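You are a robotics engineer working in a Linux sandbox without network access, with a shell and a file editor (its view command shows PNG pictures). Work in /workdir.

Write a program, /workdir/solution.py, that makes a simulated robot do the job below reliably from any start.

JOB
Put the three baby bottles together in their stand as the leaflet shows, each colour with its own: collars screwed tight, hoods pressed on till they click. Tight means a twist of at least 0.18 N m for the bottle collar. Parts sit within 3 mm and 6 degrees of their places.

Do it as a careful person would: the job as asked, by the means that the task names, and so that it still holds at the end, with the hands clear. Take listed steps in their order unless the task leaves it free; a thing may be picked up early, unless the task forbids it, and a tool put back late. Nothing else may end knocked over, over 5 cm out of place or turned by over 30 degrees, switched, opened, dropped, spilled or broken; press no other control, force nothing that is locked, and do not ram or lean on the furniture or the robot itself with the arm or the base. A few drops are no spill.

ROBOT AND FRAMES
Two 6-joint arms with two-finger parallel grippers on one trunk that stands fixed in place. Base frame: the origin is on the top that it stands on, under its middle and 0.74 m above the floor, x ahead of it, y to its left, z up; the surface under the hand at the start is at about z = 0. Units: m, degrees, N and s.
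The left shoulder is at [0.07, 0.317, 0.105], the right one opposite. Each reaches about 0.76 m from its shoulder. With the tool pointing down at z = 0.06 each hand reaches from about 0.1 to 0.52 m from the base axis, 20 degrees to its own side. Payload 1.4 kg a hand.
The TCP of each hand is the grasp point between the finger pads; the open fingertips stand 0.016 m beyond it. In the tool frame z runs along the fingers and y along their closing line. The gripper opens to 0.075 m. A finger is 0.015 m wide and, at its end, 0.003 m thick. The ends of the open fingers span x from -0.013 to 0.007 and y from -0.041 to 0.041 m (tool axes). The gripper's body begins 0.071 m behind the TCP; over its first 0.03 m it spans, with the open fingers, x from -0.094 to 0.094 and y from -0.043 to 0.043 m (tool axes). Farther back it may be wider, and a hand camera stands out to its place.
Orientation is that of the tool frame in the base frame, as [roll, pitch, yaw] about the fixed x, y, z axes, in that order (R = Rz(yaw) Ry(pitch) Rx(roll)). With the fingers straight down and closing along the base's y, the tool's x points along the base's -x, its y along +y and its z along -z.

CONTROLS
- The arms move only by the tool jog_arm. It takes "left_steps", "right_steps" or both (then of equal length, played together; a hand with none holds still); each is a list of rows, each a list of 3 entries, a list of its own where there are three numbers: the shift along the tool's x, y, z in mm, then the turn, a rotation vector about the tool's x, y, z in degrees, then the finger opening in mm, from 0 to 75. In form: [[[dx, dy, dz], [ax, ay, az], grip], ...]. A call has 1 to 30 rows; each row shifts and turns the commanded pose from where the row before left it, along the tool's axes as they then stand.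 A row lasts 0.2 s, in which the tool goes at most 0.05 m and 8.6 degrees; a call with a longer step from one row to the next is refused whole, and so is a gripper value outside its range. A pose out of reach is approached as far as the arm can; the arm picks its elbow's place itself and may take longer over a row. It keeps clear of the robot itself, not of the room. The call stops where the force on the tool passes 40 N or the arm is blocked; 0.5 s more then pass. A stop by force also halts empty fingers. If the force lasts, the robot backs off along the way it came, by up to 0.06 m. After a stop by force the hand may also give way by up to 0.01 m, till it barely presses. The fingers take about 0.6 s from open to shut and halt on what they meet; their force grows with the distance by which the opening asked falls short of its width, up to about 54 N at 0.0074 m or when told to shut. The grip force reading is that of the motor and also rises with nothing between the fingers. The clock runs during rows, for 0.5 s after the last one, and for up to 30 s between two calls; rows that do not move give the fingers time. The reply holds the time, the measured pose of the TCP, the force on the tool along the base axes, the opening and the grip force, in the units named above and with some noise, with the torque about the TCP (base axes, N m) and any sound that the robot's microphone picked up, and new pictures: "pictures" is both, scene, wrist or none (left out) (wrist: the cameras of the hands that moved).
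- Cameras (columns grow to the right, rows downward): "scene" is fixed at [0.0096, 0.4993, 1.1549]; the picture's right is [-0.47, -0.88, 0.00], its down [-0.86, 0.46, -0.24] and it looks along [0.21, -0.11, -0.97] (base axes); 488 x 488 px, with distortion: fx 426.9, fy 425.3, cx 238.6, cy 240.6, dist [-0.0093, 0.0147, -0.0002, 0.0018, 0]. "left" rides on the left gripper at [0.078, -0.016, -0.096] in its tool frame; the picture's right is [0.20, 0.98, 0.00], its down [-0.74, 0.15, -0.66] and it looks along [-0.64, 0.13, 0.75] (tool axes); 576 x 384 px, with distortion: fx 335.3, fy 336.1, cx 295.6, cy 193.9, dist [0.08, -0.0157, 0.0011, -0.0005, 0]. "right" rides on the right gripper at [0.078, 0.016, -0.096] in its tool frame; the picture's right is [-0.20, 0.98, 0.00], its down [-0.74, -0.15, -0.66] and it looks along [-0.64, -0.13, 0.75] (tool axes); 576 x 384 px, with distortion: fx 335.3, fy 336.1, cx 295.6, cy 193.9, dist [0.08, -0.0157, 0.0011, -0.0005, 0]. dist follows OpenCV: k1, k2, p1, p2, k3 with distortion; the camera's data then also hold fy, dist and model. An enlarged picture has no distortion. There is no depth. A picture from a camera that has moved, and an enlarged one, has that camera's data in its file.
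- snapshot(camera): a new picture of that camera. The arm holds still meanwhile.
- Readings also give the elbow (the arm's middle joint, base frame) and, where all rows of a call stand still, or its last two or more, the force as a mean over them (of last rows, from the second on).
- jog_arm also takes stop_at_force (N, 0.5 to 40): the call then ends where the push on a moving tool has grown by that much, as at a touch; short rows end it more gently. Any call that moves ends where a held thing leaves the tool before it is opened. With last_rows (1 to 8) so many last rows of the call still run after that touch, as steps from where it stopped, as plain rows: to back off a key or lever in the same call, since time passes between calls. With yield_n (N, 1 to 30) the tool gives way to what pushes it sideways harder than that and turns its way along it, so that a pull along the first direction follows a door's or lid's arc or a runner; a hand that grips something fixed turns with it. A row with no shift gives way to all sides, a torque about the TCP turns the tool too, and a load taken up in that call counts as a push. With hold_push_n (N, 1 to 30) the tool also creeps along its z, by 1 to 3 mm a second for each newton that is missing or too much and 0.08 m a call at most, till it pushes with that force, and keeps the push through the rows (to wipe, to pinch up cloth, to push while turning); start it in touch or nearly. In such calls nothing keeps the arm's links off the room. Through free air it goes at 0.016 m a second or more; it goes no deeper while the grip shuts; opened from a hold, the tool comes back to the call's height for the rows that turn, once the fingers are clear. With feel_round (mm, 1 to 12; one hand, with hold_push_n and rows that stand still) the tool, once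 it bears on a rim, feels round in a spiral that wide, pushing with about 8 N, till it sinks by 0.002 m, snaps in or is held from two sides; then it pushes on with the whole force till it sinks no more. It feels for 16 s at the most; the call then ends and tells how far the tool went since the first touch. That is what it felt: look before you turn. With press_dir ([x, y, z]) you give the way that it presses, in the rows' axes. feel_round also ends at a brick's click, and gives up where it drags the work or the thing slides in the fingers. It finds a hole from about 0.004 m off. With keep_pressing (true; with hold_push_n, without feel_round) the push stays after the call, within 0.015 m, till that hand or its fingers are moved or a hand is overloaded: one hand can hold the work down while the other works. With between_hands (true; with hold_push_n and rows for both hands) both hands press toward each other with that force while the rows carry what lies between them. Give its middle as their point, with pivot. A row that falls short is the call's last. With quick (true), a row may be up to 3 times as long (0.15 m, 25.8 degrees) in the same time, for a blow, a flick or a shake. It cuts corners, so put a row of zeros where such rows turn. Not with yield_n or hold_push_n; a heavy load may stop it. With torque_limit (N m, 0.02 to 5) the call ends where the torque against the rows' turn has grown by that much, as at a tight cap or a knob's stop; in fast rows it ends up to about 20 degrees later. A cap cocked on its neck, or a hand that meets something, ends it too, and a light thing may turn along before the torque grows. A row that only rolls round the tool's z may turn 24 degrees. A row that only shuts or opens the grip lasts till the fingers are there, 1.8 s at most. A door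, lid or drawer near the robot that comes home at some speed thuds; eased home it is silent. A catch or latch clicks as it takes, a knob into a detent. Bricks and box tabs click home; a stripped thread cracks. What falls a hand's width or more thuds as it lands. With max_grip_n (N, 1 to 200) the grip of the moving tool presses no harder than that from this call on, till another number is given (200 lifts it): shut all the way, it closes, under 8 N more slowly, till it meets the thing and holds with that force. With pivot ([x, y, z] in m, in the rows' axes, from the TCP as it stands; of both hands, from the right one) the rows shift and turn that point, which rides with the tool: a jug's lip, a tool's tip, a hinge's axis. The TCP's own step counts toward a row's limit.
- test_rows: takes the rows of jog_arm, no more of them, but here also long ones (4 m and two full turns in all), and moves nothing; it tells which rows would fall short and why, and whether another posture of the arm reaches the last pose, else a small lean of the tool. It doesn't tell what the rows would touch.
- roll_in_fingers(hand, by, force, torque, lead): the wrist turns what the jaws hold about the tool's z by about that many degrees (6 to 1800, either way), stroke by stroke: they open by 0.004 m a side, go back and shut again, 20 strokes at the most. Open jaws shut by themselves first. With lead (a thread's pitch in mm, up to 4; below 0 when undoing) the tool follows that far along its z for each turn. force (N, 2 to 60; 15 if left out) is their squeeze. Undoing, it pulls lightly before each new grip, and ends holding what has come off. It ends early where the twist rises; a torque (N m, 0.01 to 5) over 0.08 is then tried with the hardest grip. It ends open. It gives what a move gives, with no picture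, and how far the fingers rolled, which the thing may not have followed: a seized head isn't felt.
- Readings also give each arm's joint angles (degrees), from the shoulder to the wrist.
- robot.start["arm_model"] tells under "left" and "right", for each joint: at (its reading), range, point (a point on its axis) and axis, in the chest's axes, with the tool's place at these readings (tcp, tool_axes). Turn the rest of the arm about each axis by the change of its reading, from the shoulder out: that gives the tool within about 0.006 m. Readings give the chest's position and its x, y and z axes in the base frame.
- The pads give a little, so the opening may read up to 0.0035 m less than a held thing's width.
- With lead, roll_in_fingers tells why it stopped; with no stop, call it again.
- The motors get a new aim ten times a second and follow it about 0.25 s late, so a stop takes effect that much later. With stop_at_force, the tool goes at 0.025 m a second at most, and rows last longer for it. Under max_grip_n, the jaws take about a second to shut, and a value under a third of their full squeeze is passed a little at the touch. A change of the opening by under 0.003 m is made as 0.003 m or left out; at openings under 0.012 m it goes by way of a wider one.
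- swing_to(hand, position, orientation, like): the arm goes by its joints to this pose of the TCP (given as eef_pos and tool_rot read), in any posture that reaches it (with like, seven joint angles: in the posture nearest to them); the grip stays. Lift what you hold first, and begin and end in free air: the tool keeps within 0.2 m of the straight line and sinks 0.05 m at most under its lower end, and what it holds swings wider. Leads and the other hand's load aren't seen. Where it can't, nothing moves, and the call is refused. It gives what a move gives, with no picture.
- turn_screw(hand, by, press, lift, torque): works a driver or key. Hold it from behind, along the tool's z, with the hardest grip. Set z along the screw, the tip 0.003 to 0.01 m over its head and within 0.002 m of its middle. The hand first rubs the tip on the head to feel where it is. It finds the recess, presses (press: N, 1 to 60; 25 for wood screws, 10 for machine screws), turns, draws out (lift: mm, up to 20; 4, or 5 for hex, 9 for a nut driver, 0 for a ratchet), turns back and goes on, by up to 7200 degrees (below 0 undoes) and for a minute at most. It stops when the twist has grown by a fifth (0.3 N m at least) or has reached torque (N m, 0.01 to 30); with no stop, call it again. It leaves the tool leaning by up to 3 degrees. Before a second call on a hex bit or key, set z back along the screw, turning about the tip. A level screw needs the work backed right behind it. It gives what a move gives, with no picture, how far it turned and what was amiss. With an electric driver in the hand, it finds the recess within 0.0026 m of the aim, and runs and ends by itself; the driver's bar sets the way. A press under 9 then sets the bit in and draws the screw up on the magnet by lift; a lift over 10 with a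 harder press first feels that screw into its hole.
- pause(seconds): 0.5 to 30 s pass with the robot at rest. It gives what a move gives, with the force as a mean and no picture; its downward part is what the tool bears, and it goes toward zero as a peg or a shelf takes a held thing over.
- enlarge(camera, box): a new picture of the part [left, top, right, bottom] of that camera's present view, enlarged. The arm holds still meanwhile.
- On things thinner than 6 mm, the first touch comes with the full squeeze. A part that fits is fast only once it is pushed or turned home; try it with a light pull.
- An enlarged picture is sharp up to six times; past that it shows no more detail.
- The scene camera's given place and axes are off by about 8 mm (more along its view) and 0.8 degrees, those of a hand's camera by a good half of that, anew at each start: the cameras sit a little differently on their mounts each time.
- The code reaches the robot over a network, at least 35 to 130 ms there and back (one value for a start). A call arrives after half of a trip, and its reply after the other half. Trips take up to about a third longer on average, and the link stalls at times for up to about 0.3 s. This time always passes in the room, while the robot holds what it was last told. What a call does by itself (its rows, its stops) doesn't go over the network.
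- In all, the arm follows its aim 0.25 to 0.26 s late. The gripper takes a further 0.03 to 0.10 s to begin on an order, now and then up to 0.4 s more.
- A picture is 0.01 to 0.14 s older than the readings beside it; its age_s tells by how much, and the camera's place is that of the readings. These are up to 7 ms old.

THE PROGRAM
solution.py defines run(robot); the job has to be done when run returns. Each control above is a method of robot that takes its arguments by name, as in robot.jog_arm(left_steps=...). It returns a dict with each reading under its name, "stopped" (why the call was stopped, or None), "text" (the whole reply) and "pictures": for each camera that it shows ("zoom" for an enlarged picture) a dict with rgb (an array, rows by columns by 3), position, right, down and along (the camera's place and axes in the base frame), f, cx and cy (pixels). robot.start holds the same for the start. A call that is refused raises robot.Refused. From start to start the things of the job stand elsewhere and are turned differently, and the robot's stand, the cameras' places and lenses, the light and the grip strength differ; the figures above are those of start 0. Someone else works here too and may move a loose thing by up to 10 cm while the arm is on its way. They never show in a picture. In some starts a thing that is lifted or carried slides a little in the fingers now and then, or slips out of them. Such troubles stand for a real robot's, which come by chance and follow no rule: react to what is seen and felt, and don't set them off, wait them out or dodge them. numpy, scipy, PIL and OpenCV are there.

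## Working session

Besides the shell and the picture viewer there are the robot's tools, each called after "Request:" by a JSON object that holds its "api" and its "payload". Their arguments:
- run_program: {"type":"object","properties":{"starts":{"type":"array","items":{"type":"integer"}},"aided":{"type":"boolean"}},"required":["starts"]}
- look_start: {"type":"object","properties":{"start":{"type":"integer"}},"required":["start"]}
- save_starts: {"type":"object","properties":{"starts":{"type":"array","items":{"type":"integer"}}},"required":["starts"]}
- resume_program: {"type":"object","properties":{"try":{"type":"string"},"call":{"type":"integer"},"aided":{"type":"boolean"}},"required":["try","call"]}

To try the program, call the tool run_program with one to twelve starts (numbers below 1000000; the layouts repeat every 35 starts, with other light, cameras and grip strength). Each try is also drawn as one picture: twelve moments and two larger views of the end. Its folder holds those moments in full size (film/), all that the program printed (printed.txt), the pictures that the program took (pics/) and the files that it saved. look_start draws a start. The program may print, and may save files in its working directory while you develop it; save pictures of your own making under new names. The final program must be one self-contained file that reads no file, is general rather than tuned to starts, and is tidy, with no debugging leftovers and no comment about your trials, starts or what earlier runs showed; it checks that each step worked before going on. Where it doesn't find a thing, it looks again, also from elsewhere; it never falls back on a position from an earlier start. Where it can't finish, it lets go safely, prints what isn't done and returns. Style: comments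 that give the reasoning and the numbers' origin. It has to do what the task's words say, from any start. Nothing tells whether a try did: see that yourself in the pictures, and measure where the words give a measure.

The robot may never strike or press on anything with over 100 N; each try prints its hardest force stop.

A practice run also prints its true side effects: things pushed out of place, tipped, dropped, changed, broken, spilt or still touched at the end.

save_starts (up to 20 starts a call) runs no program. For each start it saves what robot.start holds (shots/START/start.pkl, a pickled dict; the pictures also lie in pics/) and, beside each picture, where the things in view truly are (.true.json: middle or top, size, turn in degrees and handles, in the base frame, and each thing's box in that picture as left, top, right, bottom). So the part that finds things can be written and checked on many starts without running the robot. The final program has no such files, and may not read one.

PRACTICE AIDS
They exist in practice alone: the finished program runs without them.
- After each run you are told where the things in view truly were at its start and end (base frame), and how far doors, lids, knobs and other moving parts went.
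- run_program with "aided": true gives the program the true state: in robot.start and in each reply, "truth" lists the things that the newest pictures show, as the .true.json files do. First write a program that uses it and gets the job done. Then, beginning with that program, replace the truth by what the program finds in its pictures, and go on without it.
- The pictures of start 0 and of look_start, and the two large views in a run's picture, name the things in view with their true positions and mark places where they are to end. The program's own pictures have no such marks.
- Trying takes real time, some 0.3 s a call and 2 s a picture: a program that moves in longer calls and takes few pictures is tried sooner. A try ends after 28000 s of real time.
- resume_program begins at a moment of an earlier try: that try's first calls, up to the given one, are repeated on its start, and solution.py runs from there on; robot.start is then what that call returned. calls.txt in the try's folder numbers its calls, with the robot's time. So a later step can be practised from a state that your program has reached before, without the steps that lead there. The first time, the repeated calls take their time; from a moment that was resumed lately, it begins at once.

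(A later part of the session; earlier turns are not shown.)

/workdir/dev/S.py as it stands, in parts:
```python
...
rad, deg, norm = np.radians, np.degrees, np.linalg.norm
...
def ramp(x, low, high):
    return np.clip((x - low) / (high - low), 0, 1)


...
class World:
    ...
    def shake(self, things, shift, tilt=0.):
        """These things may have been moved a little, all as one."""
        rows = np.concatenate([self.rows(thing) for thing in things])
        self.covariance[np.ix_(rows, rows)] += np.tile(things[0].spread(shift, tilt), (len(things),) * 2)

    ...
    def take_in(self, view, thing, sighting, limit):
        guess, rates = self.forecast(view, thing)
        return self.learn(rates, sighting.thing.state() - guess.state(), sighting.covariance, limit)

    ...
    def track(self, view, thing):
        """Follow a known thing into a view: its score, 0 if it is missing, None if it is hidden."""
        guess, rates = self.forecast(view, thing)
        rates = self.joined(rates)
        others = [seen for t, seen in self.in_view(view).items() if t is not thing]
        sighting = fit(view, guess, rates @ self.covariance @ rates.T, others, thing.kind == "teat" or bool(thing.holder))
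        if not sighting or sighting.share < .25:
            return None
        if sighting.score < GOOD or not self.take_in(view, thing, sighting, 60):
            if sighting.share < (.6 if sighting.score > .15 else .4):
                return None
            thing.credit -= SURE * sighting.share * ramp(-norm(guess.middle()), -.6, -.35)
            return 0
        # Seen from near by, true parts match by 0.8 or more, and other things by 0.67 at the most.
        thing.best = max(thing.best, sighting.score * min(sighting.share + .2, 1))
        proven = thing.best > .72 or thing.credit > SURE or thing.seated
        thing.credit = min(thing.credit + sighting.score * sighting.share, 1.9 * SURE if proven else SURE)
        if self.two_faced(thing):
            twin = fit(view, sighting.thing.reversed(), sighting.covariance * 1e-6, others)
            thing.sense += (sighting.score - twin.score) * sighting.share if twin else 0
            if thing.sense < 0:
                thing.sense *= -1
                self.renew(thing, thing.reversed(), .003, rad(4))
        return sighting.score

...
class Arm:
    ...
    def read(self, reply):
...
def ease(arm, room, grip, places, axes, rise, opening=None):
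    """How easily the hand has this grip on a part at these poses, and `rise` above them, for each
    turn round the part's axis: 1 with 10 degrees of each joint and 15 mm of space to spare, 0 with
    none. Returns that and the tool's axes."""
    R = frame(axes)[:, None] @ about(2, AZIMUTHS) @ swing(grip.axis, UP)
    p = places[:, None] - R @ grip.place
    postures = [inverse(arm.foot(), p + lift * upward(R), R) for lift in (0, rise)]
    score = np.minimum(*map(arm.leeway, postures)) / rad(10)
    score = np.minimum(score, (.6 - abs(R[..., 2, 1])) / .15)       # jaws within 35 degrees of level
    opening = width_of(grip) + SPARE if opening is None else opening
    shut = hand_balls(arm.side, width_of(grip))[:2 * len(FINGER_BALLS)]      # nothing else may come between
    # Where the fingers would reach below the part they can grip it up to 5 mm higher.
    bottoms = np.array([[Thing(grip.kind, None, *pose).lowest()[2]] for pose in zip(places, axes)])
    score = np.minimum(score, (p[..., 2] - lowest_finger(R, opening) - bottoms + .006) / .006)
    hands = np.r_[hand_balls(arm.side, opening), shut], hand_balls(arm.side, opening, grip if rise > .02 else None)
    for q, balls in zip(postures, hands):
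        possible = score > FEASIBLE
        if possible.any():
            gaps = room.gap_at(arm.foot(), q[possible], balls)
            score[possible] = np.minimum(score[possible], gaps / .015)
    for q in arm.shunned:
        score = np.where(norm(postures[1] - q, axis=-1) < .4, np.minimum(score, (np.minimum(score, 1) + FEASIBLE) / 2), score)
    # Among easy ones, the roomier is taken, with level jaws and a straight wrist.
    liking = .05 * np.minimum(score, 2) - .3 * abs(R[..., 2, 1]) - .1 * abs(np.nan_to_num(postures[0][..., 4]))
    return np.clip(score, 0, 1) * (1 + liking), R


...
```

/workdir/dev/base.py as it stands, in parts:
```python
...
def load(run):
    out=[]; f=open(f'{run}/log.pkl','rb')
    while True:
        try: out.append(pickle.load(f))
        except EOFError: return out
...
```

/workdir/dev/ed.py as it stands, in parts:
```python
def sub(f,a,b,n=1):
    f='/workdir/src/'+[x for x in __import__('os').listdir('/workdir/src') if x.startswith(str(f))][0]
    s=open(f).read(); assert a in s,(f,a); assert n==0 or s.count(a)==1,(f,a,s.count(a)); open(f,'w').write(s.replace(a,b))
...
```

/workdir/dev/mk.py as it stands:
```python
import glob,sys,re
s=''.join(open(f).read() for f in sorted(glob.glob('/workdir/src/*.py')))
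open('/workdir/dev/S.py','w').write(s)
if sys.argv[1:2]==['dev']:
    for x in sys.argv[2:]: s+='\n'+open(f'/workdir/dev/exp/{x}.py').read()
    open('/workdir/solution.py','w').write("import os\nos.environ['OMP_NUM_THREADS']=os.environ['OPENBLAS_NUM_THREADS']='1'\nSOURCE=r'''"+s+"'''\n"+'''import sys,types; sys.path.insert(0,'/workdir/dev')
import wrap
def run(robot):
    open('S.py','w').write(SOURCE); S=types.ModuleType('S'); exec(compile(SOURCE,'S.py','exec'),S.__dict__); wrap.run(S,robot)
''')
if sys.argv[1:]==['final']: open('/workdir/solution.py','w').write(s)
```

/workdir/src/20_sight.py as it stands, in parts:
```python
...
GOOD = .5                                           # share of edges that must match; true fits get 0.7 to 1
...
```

```bash
cd /workdir && cat > dev/moved.py <<'E'
"jumps of things in truth that were not near a hand"
import sys; sys.path.insert(0,'/workdir/dev')
from lk import *
for run in sorted(glob.glob(f'/workdir/runs/{sys.argv[1]}_*')):
    try: L=load(run)
    except Exception as e: continue
    st=[t['centre']+[t['yaw']] for n,name,k,d in L for t in d.get('truth') or [] if t['name']=='bottle stand']
    st=np.array(st)
    if len(st): print(run[-13:], 'stand range',np.ptp(st,axis=0).round(3))
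E
python3 dev/moved.py '02[678]'; cat dev/wrap.py
```

```text
s/026_start13 stand range [0. 0. 0. 0.]
ns/026_start2 stand range [0. 0. 0. 0.]
s/026_start21 stand range [0. 0. 0. 0.]
s/026_start23 stand range [0. 0. 0. 1.]
ns/026_start3 stand range [0. 0. 0. 0.]
s/026_start32 stand range [0. 0. 0. 0.]
s/027_start10 stand range [0. 0. 0. 0.]
s/027_start11 stand range [0. 0. 0. 0.]
s/027_start13 stand range [0. 0. 0. 0.]
s/027_start14 stand range [0. 0. 0. 1.]
s/027_start15 stand range [0. 0. 0. 1.]
s/027_start16 stand range [0. 0. 0. 0.]
s/027_start35 stand range [0. 0. 0. 0.]
ns/027_start4 stand range [0. 0. 0. 0.]
ns/027_start6 stand range [0. 0. 0. 0.]
ns/027_start7 stand range [0. 0. 0. 0.]
ns/027_start8 stand range [0. 0. 0. 0.]
ns/027_start9 stand range [0. 0. 0. 1.]
s/028_start11 stand range [0. 0. 0. 0.]
s/028_start13 stand range [0. 0. 0. 0.]
s/028_start15 stand range [0. 0. 0. 1.]
s/028_start17 stand range [  0.   0.   0. 360.]
s/028_start18 stand range [0. 0. 0. 0.]
s/028_start19 stand range [0. 0. 0. 0.]
s/028_start20 stand range [0. 0. 0. 0.]
s/028_start22 stand range [0. 0. 0. 0.]
s/028_start24 stand range [0. 0. 0. 0.]
s/028_start25 stand range [0. 0. 0. 0.]
s/028_start26 stand range [0. 0. 0. 0.]
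s/028_start27 stand range [0. 0. 0. 0.]
"dev wrapper: logs calls, sightings and truth comparisons"
import os,sys,time,traceback,pickle,builtins
import numpy as np
from base import Log
HALF=dict(bottle=.055,vent=.0415,teat=.0185,collar=.0135,hood=.0235,ring=.0115)
def plain(t): return (t.kind,t.colour,t.place.copy(),t.axis.copy(),t.dent.copy())
def instrument(S,r,out,looks):
    np.set_printoptions(precision=2,suppress=True,linewidth=220)
    import cv2; cv2.setNumThreads(1)
    G={}
    def w(*a): out.write(f'[{r.n} {r.last["time_s"]:.0f}s] '+' '.join(map(str,a))+'\n'); out.flush()
    def pr(*a):
        w(*a)
        if str(a[0]).startswith(('trouble','given','not done')):
            G['troubles']=G.get('troubles',0)+1
            if G['troubles']<3 and str(a[0]).startswith('trouble'): builtins.print(r.n,str(a[0])[9:90])
    S.print=pr
    def truth(t):
        p=t.carried(*t.holder.pose()) if t.holder else t; c=p.at(HALF[t.kind])
        o=[x for x in r.last.get('truth',[]) if x['name'].split()[-1]==t.kind]
        if not o: return ''
        x=min(o,key=lambda x:S.norm(x['centre']-c)); e=(c-x['centre'])*1000
        return f' e({e[0]:.1f},{e[1]:.1f},{e[2]:.1f}) t{S.deg(np.arccos(p.axis[2])):.0f}/{x.get("tilt",0)}' if S.norm(e)<60 else ''
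    fit=S.fit; track=S.World.track; study=S.World.study
    def fit_(view,guess,cov,others=(),*a):
        s=fit(view,guess,cov,others,*a); G.setdefault('fits',[]).append((guess,s,others)); G.setdefault('covs',[]).append(cov); return s
    def track_(self,view,thing):
        G['fits']=[]; G['covs']=[]; s=track(self,view,thing); G['seen'].append((thing,s,*G['fits'][0])); g,f,o=G['fits'][0]
        G['rec'].append(dict(guess=plain(g),cov=G['covs'][0],fit=f and plain(f.thing),score=f and f.score,share=f and f.share,others=[plain(x) for x in o],res=s,held=bool(thing.holder),seated=thing.seated)); return s
    def study_(self,view,*a):
        G['seen']=[]; G['rec']=[]; before=list(self.things); shown=study(self,view,*a); f=sys._getframe(1); names=[]
        while f and len(names)<4 and f.f_code.co_name not in('assemble','run'): names.append(f.f_code.co_name); f=f.f_back
        w('  look',view.arm.side[0],view.n if view.n!=r.n else '','<'.join([x for x in names[1:] if x not in('g','add_part')][:2]),' '.join(f'{t.colour[0]}{t.kind[0]}{"*"*bool(t.holder)}{s.score*100:.0f}/{s.share*10:.0f}{"" if sc else "!" if sc==0 else "?"}'+(truth(t) if (t.holder or t is G.get("part") or t is G.get("top")) and t in self.things else '') for t,sc,g,s,o in G['seen'] if s and s.share>.25),
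          *[f'+{t}{t.middle()}' for t in self.things if t not in before],*[f'-{t}' for t in before if t not in self.things])
        a=view.arm; pickle.dump(dict(n=view.n,side=a.side,faults=a.faults,mount=a.mount,wood=a.wood,motors=view.motors,slack=view.slack,opening=view.opening,rec=G['rec'],where=names[1:],things=[(plain(t),t.holder and t.holder.side,t.seated,t.credit) for t in self.things]),looks); looks.flush()
        return shown
    vi=S.View.__init__
    def vi_(self,*a): vi(self,*a); self.n=r.n
    S.View.__init__=vi_
    play=S.Arm.play
    def play_(self,aims,*a,**k):
        aims=list(aims); rec=dict(side=self.side,n=r.n+1,aim0=self.aim.copy(),m0=self.motors.copy(),aims=np.array(aims),k=k,by=sys._getframe(1).f_code.co_name,rest=k.get('rest',2))
        x=play(self,aims,*a,**k); rec.update(aim1=self.aim.copy(),m1=self.motors.copy(),ok=x,F=self.reading('ft_force')); pickle.dump(rec,plays); plays.flush()
        if 'torque_limit' in k: w('  turn F',rec['F'],'T',self.reading('ft_torque'),'STOP'*('torque' in self.halt) or self.halt[:60],self.heard[-40:])
        if rec['by']=='press' and k.get('rest')==3: w('  press F',rec['F'],self.halt[:60],self.heard[-40:])
        return x
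    S.Arm.play=play_; plays=open(os.path.dirname(os.path.abspath(looks.name))+'/plays.pkl','wb')
    route=S.route
    def route_(arm,q1,room,*a):
        t=time.process_time(); ok=False
        try: x=route(arm,q1,room,*a); ok=x; return x
        finally:
            t=time.process_time()-t
            if not ok or len(ok)>1: pickle.dump(dict(n=r.n,side=arm.side,q0=arm.posture(),q1=q1,foot=arm.foot(),balls=arm.balls(),faults=arm.faults,room=room.__dict__,way=ok,t=t),open('routes.pkl','ab'))
    S.route=route_
    S.fit=fit_; S.World.track=track_; S.World.study=study_
    def trace(name,fn):
        f=getattr(S.Job,name)
        def g(self,*a,**k):
            t=time.process_time(); G['job']=self; fn(self,a,None); x=f(self,*a,**k); fn(self,a,(x,time.process_time()-t)); return x
        setattr(S.Job,name,g)
    def cg(s,a,x):
        G['part']=a[0]; G['top']=a[1][-1]
        if x: (arm,grip,R),t=x; w('grip',a[0],a[0].middle(),'axis',a[0].axis,arm.side,'lean',round(S.lean_of(grip)),'h',round(1000*S.height_of(grip)),'q',S.deg(S.inverse(arm.foot(),*S.tool_for(grip,a[0].place,a[0].axis,R))).round(),f'{t:.1f}s')
    trace('choose_grip',cg)
    trace('put',lambda s,a,x: x or w('put',a[0].load,'lean',round(S.lean_of(a[0].load)),'open',a[0].opening,'q',S.deg(S.inverse(a[0].foot(),*S.tool_for(a[0].load,S.seat_of(a[1],a[0].load.kind),S.UP,a[2]))).round()))
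    trace('set_down',lambda s,a,x: x or w('set_down',a[0].load))
    def lg(s,a,x):
        if not x: p,R=a[0].pose(); l=a[0].load; w('let_go off',(p+R@l.place-a[1])*1000,'F',a[0].reading('ft_force'),(a[0].reply['stopped'] or '')[:50])
    trace('let_go',lg)
    def st(s,a,x):
        G['part']=a[0]
        if x: base=S.base_of(a[1],a[0].kind); w('sits',x[0],(a[0].middle()-base.at(S.HANDLING[a[0].kind].seat+S.MIDDLE[a[0].kind]))*1000,'tilt',round(S.deg(np.arccos(a[0].axis[2])),1))
    trace('sits',st)
    def cs(s,a,x):
        G['part']=a[0][-1]
        if x: w('stroke',x[0][0].side,round(S.lean_of(x[0][1])),S.deg(x[0][2]))
    trace('choose_stroke',cs)
    trace('survey',lambda s,a,x: x and w('survey',f'{x[1]:.0f}s cpu','leaflet',np.array(s.leaflet),'pegs',np.array(s.pegs).ravel(),'missing',s.world.missing(),len(s.world.things)))
    trace('survey',lambda s,a,x: x and pickle.dump(dict(means=[np.float16(s.table.mean(i)) for i in range(3)],leaflet=s.leaflet,pegs=s.pegs,things=[plain(t) for t in s.world.things]),open('table.pkl','wb')))
    return G
def run(S,robot):
    r=Log(robot); t0=time.time(); out=open('trace.txt','w'); G=instrument(S,r,out,open('looks.pkl','wb'))
    try: S.run(r)
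    except Exception: traceback.print_exc(file=out); traceback.print_exc(limit=-3,file=sys.stdout)
    import resource; j=G.get('job'); print('END',j and [j.stage(s) for s in j.stacks.values()],'MB',resource.getrusage(0).ru_maxrss//1024,'troubles',G.get('troubles',0),'calls',r.n,'robot',round(r.last['time_s']),'wall',round(time.time()-t0),'cpu',round(time.process_time()))
```

```bash
cd /workdir && cat dev/ed.py && python3 - <<'E'
import sys; sys.path.insert(0,'dev')
from ed import *
sub('30','''        if sighting.score < GOOD or not self.take_in(view, thing, sighting, 60):
''','''        taken = sighting.score >= GOOD and self.take_in(view, thing, sighting, 60)
        if not taken and sighting.score > .8 and sighting.share > .5 and not (thing.seated or thing.holder):
            self.shake([thing], .01, rad(10))       # plain to see but a little way off: it has rolled or been nudged
            taken = self.take_in(view, thing, sighting, 60)
        if not taken:
''')
sub('47','''    # Among easy ones, the roomier is taken, with level jaws and a straight wrist.
    liking = .05 * np.minimum(score, 2) - .3 * abs(R[..., 2, 1]) - .1 * abs(np.nan_to_num(postures[0][..., 4]))
''','''    # Among easy ones, the roomier is taken, with level jaws, a straight wrist and an elbow not quite folded.
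    elbow, wrist = np.nan_to_num(postures[0][..., 2]), np.nan_to_num(postures[0][..., 4])
    liking = .05 * np.minimum(score, 2) - .3 * abs(R[..., 2, 1]) - .1 * abs(wrist) - .2 * ramp(elbow, rad(130), rad(150))
''')
E
cat src/20_sight.py
```

```text
def sub(f,a,b,n=1):
    f='/workdir/src/'+[x for x in __import__('os').listdir('/workdir/src') if x.startswith(str(f))][0]
    s=open(f).read(); assert a in s,(f,a); assert n==0 or s.count(a)==1,(f,a,s.count(a)); open(f,'w').write(s.replace(a,b))
def between(f,a,b,new):
    f='/workdir/src/'+[x for x in __import__('os').listdir('/workdir/src') if x.startswith(str(f))][0]
    s=open(f).read(); i=s.index(a); j=s.index(b,i) if b else len(s); open(f,'w').write(s[:i]+new+s[j:])


# ------------------------------------------------------------------------------ pictures
# Colours are told by their tint, log(R/G) and log(B/G), taken against that of the wooden top, so
# that neither the light nor a camera's cast matters. Of the tint's two parts, `cold` runs from
# pink to green and `deep` from blue over grey and wood to yellow.

GRIPPER_ROW = 335                                   # from this row on the hand sees its own body


def tint(rgb):
    light = np.log(rgb + 4)
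    return light[..., [0, 2]] - light[..., 1:2]


def blur(image, width):
    return cv2.GaussianBlur(image.astype(np.float32), (0, 0), width)


def sample(image, at):
    at = at.astype(np.float32)
    return cv2.remap(image, at[..., 0], at[..., 1], cv2.INTER_LINEAR, borderMode=cv2.BORDER_REPLICATE)


def wood_tint(views):
    """The commonest of the brownish tints."""
    pixels = np.concatenate([blur(view.rgb, 1.5)[::3, ::3].reshape(-1, 3) for view in views])
    counts, reds, blues = np.histogram2d(*tint(pixels[pixels[:, 1] > 50]).T, 120, [[0, .6], [-.8, -.2]])
    i, j = np.unravel_index(blur(counts, 4).argmax(), counts.shape)
    return np.float32([reds[i] + .0025, blues[j] + .0025])


def undistorted(picture):
    """The picture as a plain pinhole camera would take it, and which of its pixels are real."""
    lens = np.array([[picture["f"], 0, picture["cx"]], [0, picture["fy"], picture["cy"]], [0, 0, 1]])
    plain = lens.copy()
    plain[1, 1] = picture["f"]
    maps = cv2.initUndistortRectifyMap(lens, np.array(picture["dist"], float), None, plain,
                                       picture["rgb"].shape[1::-1], cv2.CV_32FC1)
    real = cv2.remap(np.ones(maps[0].shape, np.uint8), *maps, cv2.INTER_NEAREST)
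    real[GRIPPER_ROW:] = 0
    return (cv2.remap(picture["rgb"], *maps, cv2.INTER_CUBIC, borderMode=cv2.BORDER_REPLICATE),
            cv2.erode(real, np.ones((7, 7)), borderValue=0))


class View:
    """A hand camera's picture, with the arm's readings at that moment."""

    def __init__(self, arm, picture):
        self.arm, self.motors, self.slack, self.opening = arm, arm.motors, arm.slack.copy(), arm.opening
        self.f, self.centre = picture["f"], np.array([picture["cx"], picture["cy"]])
        self.rgb, self.real = undistorted(picture)

    def developed(self):
        """A copy that also tells how much each pixel looks like each of the parts' colours."""
        view = copy(self)
        view.develop()
        return view

    def develop(self):
        self.image = blur(self.rgb, .7)
        red, blue = np.moveaxis(tint(self.image) - self.arm.wood, -1, 0)
        self.cold, self.deep = cold, deep = -.87 * red - .48 * blue, .48 * red - .87 * blue
        self.fingers = self.finger_mask()
        lit = ramp(self.image.max(2), 18, 35)
        # A teat is only 0.02 to 0.05 colder than the wood and the boards, so their level is taken locally.
        smooth, level = blur(cold, 1.8), np.zeros((96, 144), np.float32)
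        small, usable = smooth[::4, ::4], ((self.image[..., 1] > 50) & ~self.fingers)[::4, ::4]
        for band in (.03, .02, .012, .012):
            plain = usable & (small - level < band) & (level - small < .02 + band / 3)
            level = blur(small * plain, 8) / (blur(plain, 8) + 1e-3)
        above = smooth - cv2.resize(level, cold.shape[::-1])
        self.likeness = {name: (lit * like).astype(np.float32) for name, like in {
            "green": ramp(cold - .6 * np.maximum(deep, 0), .1, .45) * ramp(deep, -.6, -.45),
            "pink": ramp(-cold, .08, .32),
            "yellow": ramp(deep, .2, .6) * ramp(cold, .03, .15),
            "blue": ramp(-deep, .38, .58) * ramp(cold, 0, .05) * ramp(-cold, -.45, -.3),
            "beige": ramp(above, .005, .024) * ramp(-above, -.14, -.09) * ramp(deep, -.24, -.14)
            * ramp(-deep, -.4, -.28)}.items()}

    def finger_mask(self):
        place, axes = self.arm.camera()
        mask = np.zeros_like(self.real)
        for flip in ([1, 1, 1], [1, -1, 1]):
            for piece in FINGER_PIECES:
                corners = self.pixel(((piece.points + [0, self.opening / 2, 0]) * flip - place) @ axes)
                cv2.fillConvexPoly(mask, cv2.convexHull(corners.round().astype(np.int32)), 1)
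        return cv2.dilate(mask, np.ones((7, 7))) >= self.real

    def pose(self, faults=None):
        """The camera's true place and axes, for one set of faults or a stack of them."""
        arm = self.arm
        faults = arm.faults if faults is None else faults
        p, R = forward(arm.foot(faults), self.motors + joint_error(self.motors, self.slack, faults))
        place, axes = arm.camera(faults)
        return p + apply(R, place), R @ axes

    def pixel(self, points):
        return points[..., :2] / np.maximum(points[..., 2:], .01) * self.f + self.centre

    def ray(self, pixels):
        return np.concatenate([(pixels - self.centre) / self.f, np.ones(pixels.shape[:-1] + (1,))], -1)

    def covers(self, pixels):
        return sample(self.real, pixels[None])[0] > 0

    def hidden(self, points):
        place, axes = self.arm.camera()
        return behind_fingers(place, points @ axes.T + place, self.opening)


# ------------------------------------------------------------------------------ fitting a part to a picture
# Here things are given in the camera's frame. A part's edges are of three sorts: its RIM against
# the background, a CREASE between two of its faces, and a printed LINE.

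RIM, CREASE, LINE = range(3)
GOOD = .5                                           # share of edges that must match; true fits get 0.7 to 1
Edges = namedtuple("Edges", "points pixels normals lengths sorts share")
Sighting = namedtuple("Sighting", "thing covariance score share")


def cast(thing, rays, outlines=OUTLINE):
    """Depth at which each ray meets the part's skin from outside (inf if not), and which piece of it."""
    inward = np.linalg.inv(thing.axes())
    (ox, oy, oz), (dx, dy, dz) = -inward @ thing.place, inward @ rays.T
    outline = np.array(outlines[thing.kind])[..., None] / 1000
    (r0, h0), (r1, h1) = outline[:-1].swapaxes(0, 1), outline[1:].swapaxes(0, 1)
    h1 = np.where(h0 == h1, h0 + 1e-5, h1)          # a flat face is a very blunt cone
    slope = (r1 - r0) / (h1 - h0)
    apex = r0 + slope * (oz - h0)
    a, b = dx * dx + dy * dy - (slope * dz) ** 2, ox * dx + oy * dy - apex * slope * dz
    with np.errstate(all="ignore"):
        t = (-b - np.sign(h1 - h0) * np.sqrt(b * b - a * (ox * ox + oy * oy - apex * apex))) / a
        h = oz + t * dz
        t = np.where(((h - h0) * (h - h1) <= 0) & (t > 0), t, np.inf)
    return t.min(0), t.argmin(0)


def edges_of(view, thing, others):
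    """Points on the edges that the part shows, past the fingers and the other things."""
    axes = thing.axes()
    eye, outline = np.linalg.solve(axes, -thing.place), np.array(OUTLINE[thing.kind]) / 1000
    printed = np.array(PRINTED.get(thing.kind, [])).reshape(-1, 2) / 1000
    points, strokes = [], []                        # each point stands for a short stroke of its edge
    for r, h in [*np.unique(outline[outline[:, 0] > 0], axis=0), *printed]:
        count = int(r / .0005) + 6
        x, y = np.cos(np.arange(count) * 2 * np.pi / count), np.sin(np.arange(count) * 2 * np.pi / count)
        if thing.kind == "bottle":                  # its far side is too pale through the plastic
            x, y = np.array([x, y])[:, x * eye[0] + y * eye[1] > r]
        points.append(np.c_[r * x, r * y, h + 0 * x])
        strokes.append(np.c_[-y, x, 0 * x] * 2 * np.pi * r / count)
    sorts = np.concatenate([np.full(len(p), LINE if i >= len(points) - len(printed) else RIM) for i, p in enumerate(points)])
    for (r0, h0), (r1, h1) in zip(outline, outline[1:]):
        grazing = (r0 + (r1 - r0) / (h1 - h0 + 1e-9) * (eye[2] - h0)) / (np.hypot(*eye[:2]) + 1e-9)
        count = int(np.hypot(r1 - r0, h1 - h0) / .0025) + 1
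        for side in (1, -1) if abs(grazing) < 1 else ():
            out = about(2, np.arctan2(eye[1], eye[0]) + side * np.arccos(grazing))[:, 0]
            stroke = ((r1 - r0) * out + (h1 - h0) * UP) / count
            points.append(r0 * out + h0 * UP + (np.arange(count)[:, None] + .5) * stroke)
            strokes.append(np.tile(stroke, (count, 1)))
    points, strokes = thing.place + np.concatenate(points) @ axes.T, np.concatenate(strokes) @ axes.T
    sorts = np.r_[sorts, np.full(len(points) - len(sorts), RIM)]
    if not len(points):
        return Edges(*[np.zeros(0)] * 5, 0)
    pixels = view.pixel(points)
    along = view.pixel(points + strokes / 2) - view.pixel(points - strokes / 2)
    lengths, normals, depth = norm(along, axis=1), unit(along[:, ::-1] * [1, -1]), points[:, 2]

    # A ray just on either side of each point tells what sort of edge it lies on, if any.
    aside = normals * np.maximum(.3, .00012 * view.f / depth)[:, None]
    reach, piece = (x.reshape(2, -1) for x in cast(thing, view.ray(np.r_[pixels - aside, pixels + aside])))
    hit, faces = np.isfinite(reach), unit(np.diff(outline, axis=0))
    normals[hit[1] & ~hit[0]] *= -1
    front = reach.min(0) > depth - .004
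    rim = (hit[0] != hit[1]) & front & (sorts == RIM)
    crease = hit.all(0) & front & (reach.min(0) < depth + .004) & (sorts == RIM)
    crease &= ((faces[piece[0]] * faces[piece[1]]).sum(1) < .8) | (reach.max(0) > depth + .01)
    sorts[crease] = CREASE
    whole = lengths[rim].sum() + 1e-9
    if thing.kind == "bottle":                      # end on, hardly anything of it shows
        whole /= max(ramp(np.hypot(*unit(eye - MIDDLE["bottle"] * UP)[:2]), .2, .5), .01)
    keep = (rim | crease | (sorts == LINE) & ~hit.any(0)) & view.covers(pixels) & (depth > .02)
    keep[keep] = ~view.hidden(points[keep])
    for other in others:
        if keep.any() and angle_between(unit(other.middle()), unit(thing.middle())) < (
                .075 / norm(other.middle()) + .065 / norm(thing.middle())):
            at = np.nonzero(keep)[0]
            beyond = cast(other, view.ray(pixels[at] + 3 * normals[at]))[0]
            keep[at] = cast(other, view.ray(pixels[at] - 2 * normals[at]), COVER)[0] > depth[at] - .002
            if other.colour == thing.colour:
                sorts[at[np.isfinite(beyond) & (sorts[at] == RIM)]] = CREASE
    return Edges(points[keep], pixels[keep], normals[keep], lengths[keep], sorts[keep], lengths[rim & keep].sum() / whole)


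def edge_evidence(view, edges, colour, span, faint):
    """Along each edge point's normal: where the picture has edges, and how well they suit."""
    steps = np.arange(-span - 3, span + 3.1, .5)
    across, sorts = edges.normals[:, None, ::-1] * [1, -1], edges.sorts[:, None]
    at = edges.pixels[:, None] + steps[:, None] * edges.normals[:, None]

    def profile(image):
        return (sample(image, at - 1.5 * across) + sample(image, at) + sample(image, at + 1.5 * across)) / 3

    rgb, like = profile(view.image), profile(view.likeness[colour])
    change = norm(rgb[:, 7:-5] - rgb[:, 5:-7], axis=2)
    contrast = change / (rgb[:, 6:-6].mean(2) + 25)
    inside, outside = like[:, 1:-11], like[:, 11:-1]
    # A teat's edge against wood has a third of the contrast of the coloured parts' edges.
    sharp = np.minimum(contrast / (.06 if colour == "beige" else .18), 1) * .8 + .2 * np.minimum(2 * contrast, 1)
    suits = np.where(sorts == RIM, np.maximum(inside - outside, np.maximum(.1 * inside, .45 * faint)) * sharp,
                     .6 * np.maximum(np.minimum(inside, outside), .6 * faint) * np.minimum(contrast / .2, 1))
    if (sorts == LINE).any():
        ink = profile(.6 * view.deep + .4 * view.cold if colour == "yellow" else view.cold) * (-1 if colour == "pink" else 1)
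        ridge = ink[:, 6:-6] - np.maximum(ink[:, 1:-11], ink[:, 11:-1])
        suits, change = np.where(sorts == LINE, .8 * ramp(ridge, .01, .08), suits), np.where(sorts == LINE, ink[:, 6:-6], change)
    before, here, after = change[:, :-2], change[:, 1:-1], change[:, 2:]
    between = .25 * np.clip((before - after) / np.minimum(before - 2 * here + after, -1e-9), -1, 1)
    return steps[7:-7] + between, suits[:, 1:-1] * ((here >= after) & (here > before))


def edge_rates(view, edges, thing):
    """How far each edge point moves along its normal per change of the thing's state."""
    points, normals = edges.points, edges.normals
    pull = np.c_[normals, -(normals * points[:, :2]).sum(1) / points[:, 2]] * view.f / points[:, 2:]
    return np.c_[pull, np.cross(np.cross(points - thing.place, pull), thing.axis)]


def best_shift(view, edges, colour, reach, faint):
    """The shift in the picture that puts the most of the part's colour just inside its rim."""
    rim = np.nonzero(edges.sorts == RIM)[0][::2]
    step = max(1.5, reach / 12)
    grid = np.stack(np.meshgrid(*2 * [np.arange(-12, 13) * step]), -1).reshape(-1, 1, 2)
    grid = grid[norm(grid[:, 0], axis=1) <= reach]

    def sides(image, wide):
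        return [sample(image, edges.pixels[rim] + grid + way * wide * edges.normals[rim]) for way in (-1, 1)]

    gain = sum(np.subtract(*sides(view.likeness[colour], wide)) for wide in (1 + step / 2, 2 + 1.5 * step))
    if faint:
        inside, outside = sides(view.image, .5 + step / 2)
        gain += 2 * ramp(norm(inside - outside, axis=2) / (inside.mean(2) + 25), .03, .15)
    return grid[np.argmax(gain @ edges.lengths[rim] * (1 - .3 * (norm(grid[:, 0], axis=1) / reach) ** 2)), 0]


def fit(view, guess, covariance, others=(), faint=False):
    """Draw a guess with this covariance onto the picture's edges. None if too little of it shows.
    For a part whose tint is `faint`, any edge counts for something."""
    thing = guess.carried(np.zeros(3), np.eye(3))
    scale = view.f / max(thing.middle()[2], .03)
    belief = np.linalg.inv(4 * covariance + guess.spread(.003, rad(4)))
    for stage, span in enumerate((0, 7, 5, 3.5, 2.5)):
        edges = edges_of(view, thing, others)
        if (edges.sorts == RIM).sum() < 8:
            return None
        rates = edge_rates(view, edges, thing)
        if stage == 0:
            doubt = np.sqrt(np.einsum("ij,jk,ik->i", rates, covariance, rates)[edges.sorts == RIM].mean())
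            thing.place += np.r_[best_shift(view, edges, thing.colour, np.clip(3 * doubt, 4, 50), faint) / scale, 0]
            continue
        span *= max(1, scale / 1800)
        offsets, suits = edge_evidence(view, edges, thing.colour, round(span), faint)
        change = np.zeros(6)
        # Each point is drawn to the edges near it, and "near" narrows from round to round.
        for near in span * np.array([.6, .4, .3, .22]):
            off = offsets - (rates @ change)[:, None]
            pulls = suits * np.exp(-.5 * (off / near) ** 2)
            total = pulls.sum(1) + .15
            weights = np.minimum(edges.lengths, 4) / 12 / total / near ** 2      # one independent value in 12 px
            information = rates.T @ (rates * (weights * pulls.sum(1))[:, None]) + belief
            change = np.linalg.solve(information, rates.T @ (weights * (pulls * offsets).sum(1))
                                     + belief @ (guess.state() - thing.state()))
        thing.nudge(change)
    matched = (np.minimum(2 * suits, 1) * (abs(off) < 1 + .0003 * scale)).max(1)
    counts = edges.lengths * np.array([1, .15, .3])[edges.sorts]
    # The outlines and the lens are good to about 0.2 mm across the view and 0.6 % along it;
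    # the width of squeezed rubber tells little of its distance.
    floor = thing.spread(.0002 + .25 / scale, rad(.8))
    floor[:3, :3] += np.outer(thing.middle(), thing.middle()) * (.006 + .03 * thing.dent.any()) ** 2
    floor[3:, 3:] += np.outer(thing.axis, thing.axis)
    return Sighting(thing, np.linalg.inv(information) + floor, matched @ counts / counts.sum(), edges.share)


def silhouette(view, thing, step=2):
    """A grid of pixels round the part, and which of them it covers."""
    middle = thing.middle()
    reach = {"vent": .068, "teat": .033}.get(thing.kind, .042) * view.f * norm(middle) / middle[2] ** 2
    ticks = np.arange(-reach, reach, max(step, reach / 22))
    grid = view.pixel(middle) + np.stack(np.meshgrid(ticks, ticks), -1)
    return grid, np.isfinite(cast(thing, view.ray(grid.reshape(-1, 2)))[0]).reshape(grid.shape[:2])


def tilted(tilt, count):
    """Axes at this tilt (degrees), spread evenly all round."""
    return list(about(2, 2 * np.pi * np.arange(count) / count) @ about(1, rad(tilt)) @ UP)


def resting_axes(kind, dropped):
    """The ways in which a part may lie about: upright, with one side up on a board's edge, on its
    side, or on its head."""
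    axes = [UP] + tilted(18, 6 * (kind in ("teat", "collar", "hood")))
    if kind in ("bottle", "vent") or dropped and kind != "ring":
        axes += tilted(LYING.get(kind, 90), 16)
    return axes + [-UP] * (dropped and kind in ("vent", "collar", "hood"))


def overlap(view, thing, patch, centre=None):
    """Common share of a patch and a part's silhouette; given the patch's centre, the part is
    first moved onto it."""
    grid, covered = silhouette(view, thing)
    size, area = covered.sum() * (grid[0, 1, 0] - grid[0, 0, 0]) ** 2, patch.sum()
    if not .35 * size < area < 2.5 * size:
        return 0
    if centre is not None:
        shift = centre - grid[covered].mean(0)
        grid, thing.place = grid + shift, thing.place + np.r_[shift * thing.middle()[2] / view.f, 0]
    common = sample(patch, grid)[covered].mean() * size
    return common / (size + area - common)


def identify(view, patch, centre, colour, known, dropped):
    """The sighting that best accounts for a coloured patch, if any does."""
    (p, R), sightings = view.pose(), []
    ray = R @ view.ray(centre)
    spot = p - ray * p[2] / min(ray[2], -1e-3)
    for kind in KINDS[colour] if norm(spot - p) < .6 and -.1 < spot[0] < .8 else ():
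        guesses = []
        for axis in resting_axes(kind, (colour, kind) in dropped):
            thing = Thing(kind, colour, np.zeros(3), axis)
            thing.place[2] = BOARD / 2 - thing.lowest()[2]
            thing.place += p + ray * (thing.middle()[2] - p[2]) / ray[2] - thing.middle()
            thing = thing.within(p, R)
            guesses.append((overlap(view, thing, patch, centre) + .1 * (axis[2] > .99), thing))
        for common, thing in sorted(guesses, key=lambda guess: -guess[0])[:4]:
            sighting = common > .35 and fit(view, thing, thing.spread(np.array([.003, .003, .012]), rad(8)), known)
            if sighting and sighting.share > .6:
                sightings.append((sighting.score * np.sqrt(overlap(view, sighting.thing, patch)), sighting))
    merit, sighting = max(sightings, key=lambda pair: pair[0], default=(0, None))
    return sighting if merit > GOOD else None


def discover(view, known, wanted, dropped):
    """Sightings of parts in the coloured patches that the known things do not account for."""
    found = []
    for colour in sorted({colour for colour, _ in wanted}):
        # A teat's patch is ragged, and streaks in the wood are as pale as it, though narrow.
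        smooth, narrow, levels = (2.5, 7, (.55, .28)) if colour == "beige" else (1, 2, (.5,))
        like = blur(view.likeness[colour], smooth) * ~view.fingers
        for level in levels:
            for thing in known + [sighting.thing for sighting in found]:
                if thing.colour == colour:
                    grid, covered = silhouette(view, thing)
                    for x, y in grid[covered]:
                        cv2.circle(like, (round(x), round(y)), int(grid[0, 1, 0] - grid[0, 0, 0]) + 3, 0, -1)
            patches = cv2.morphologyEx(np.uint8(like > level), cv2.MORPH_OPEN, np.ones((narrow, narrow)))
            _, labels, boxes, centres = cv2.connectedComponentsWithStats(patches)
            sightings = [identify(view, np.float32(labels == i), centres[i], colour, known, dropped)
                         for i in np.nonzero(boxes[:, cv2.CC_STAT_AREA] > 150)[0] if i]
            found += [sighting for sighting in sightings if sighting and (colour, sighting.thing.kind) in wanted]
    return found


def mount_misfit(views):
    """The fingers are the one dark thing that stays put in all of an arm's pictures. Returns a
    function of the faults: how far (px) their modelled outline lies from that dark patch's."""
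    view = views[0]
    grey = np.percentile([v.rgb.mean(2) for v in views], 70, axis=0).astype(np.float32)
    low, high = cv2.erode(grey, np.ones((7, 7))), cv2.dilate(grey, np.ones((7, 7)))
    dark = np.uint8(np.where(high > 1.7 * low, 2 * grey < low + high, grey < .55 * np.median(grey[:100])))
    dark = cv2.morphologyEx(dark, cv2.MORPH_CLOSE, np.ones((5, 5)))
    outside = blur(cv2.distanceTransform(1 - dark, cv2.DIST_L2, 0) - cv2.distanceTransform(dark, cv2.DIST_L2, 0), 1)
    z = np.r_[16, 16, np.arange(14, -40, -4)]
    x0, x1, y0, y1 = (np.interp(-z, -FINGER[:, 0], FINGER[:, i]) for i in (1, 2, 3, 4))
    ridges = np.r_[np.c_[x0, y0, z], np.c_[x1, y1, z]] / 1000 + [0, view.opening / 2, 0]
    ridges = np.r_[ridges, ridges * [1, -1, 1]]

    def misfit(faults):
        place, axes = view.arm.camera(faults)
        pixels = view.pixel((ridges - place) @ axes)
        return map_coordinates(outside, pixels.T[::-1], order=1, mode="nearest") * ramp(GRIPPER_ROW - pixels[:, 1], 0, 20)

    return misfit
```

```bash
cd /workdir && python3 dev/mk.py dev && python3 -c "import ast;ast.parse(open('dev/S.py').read())"
```

```text
(no output)
```

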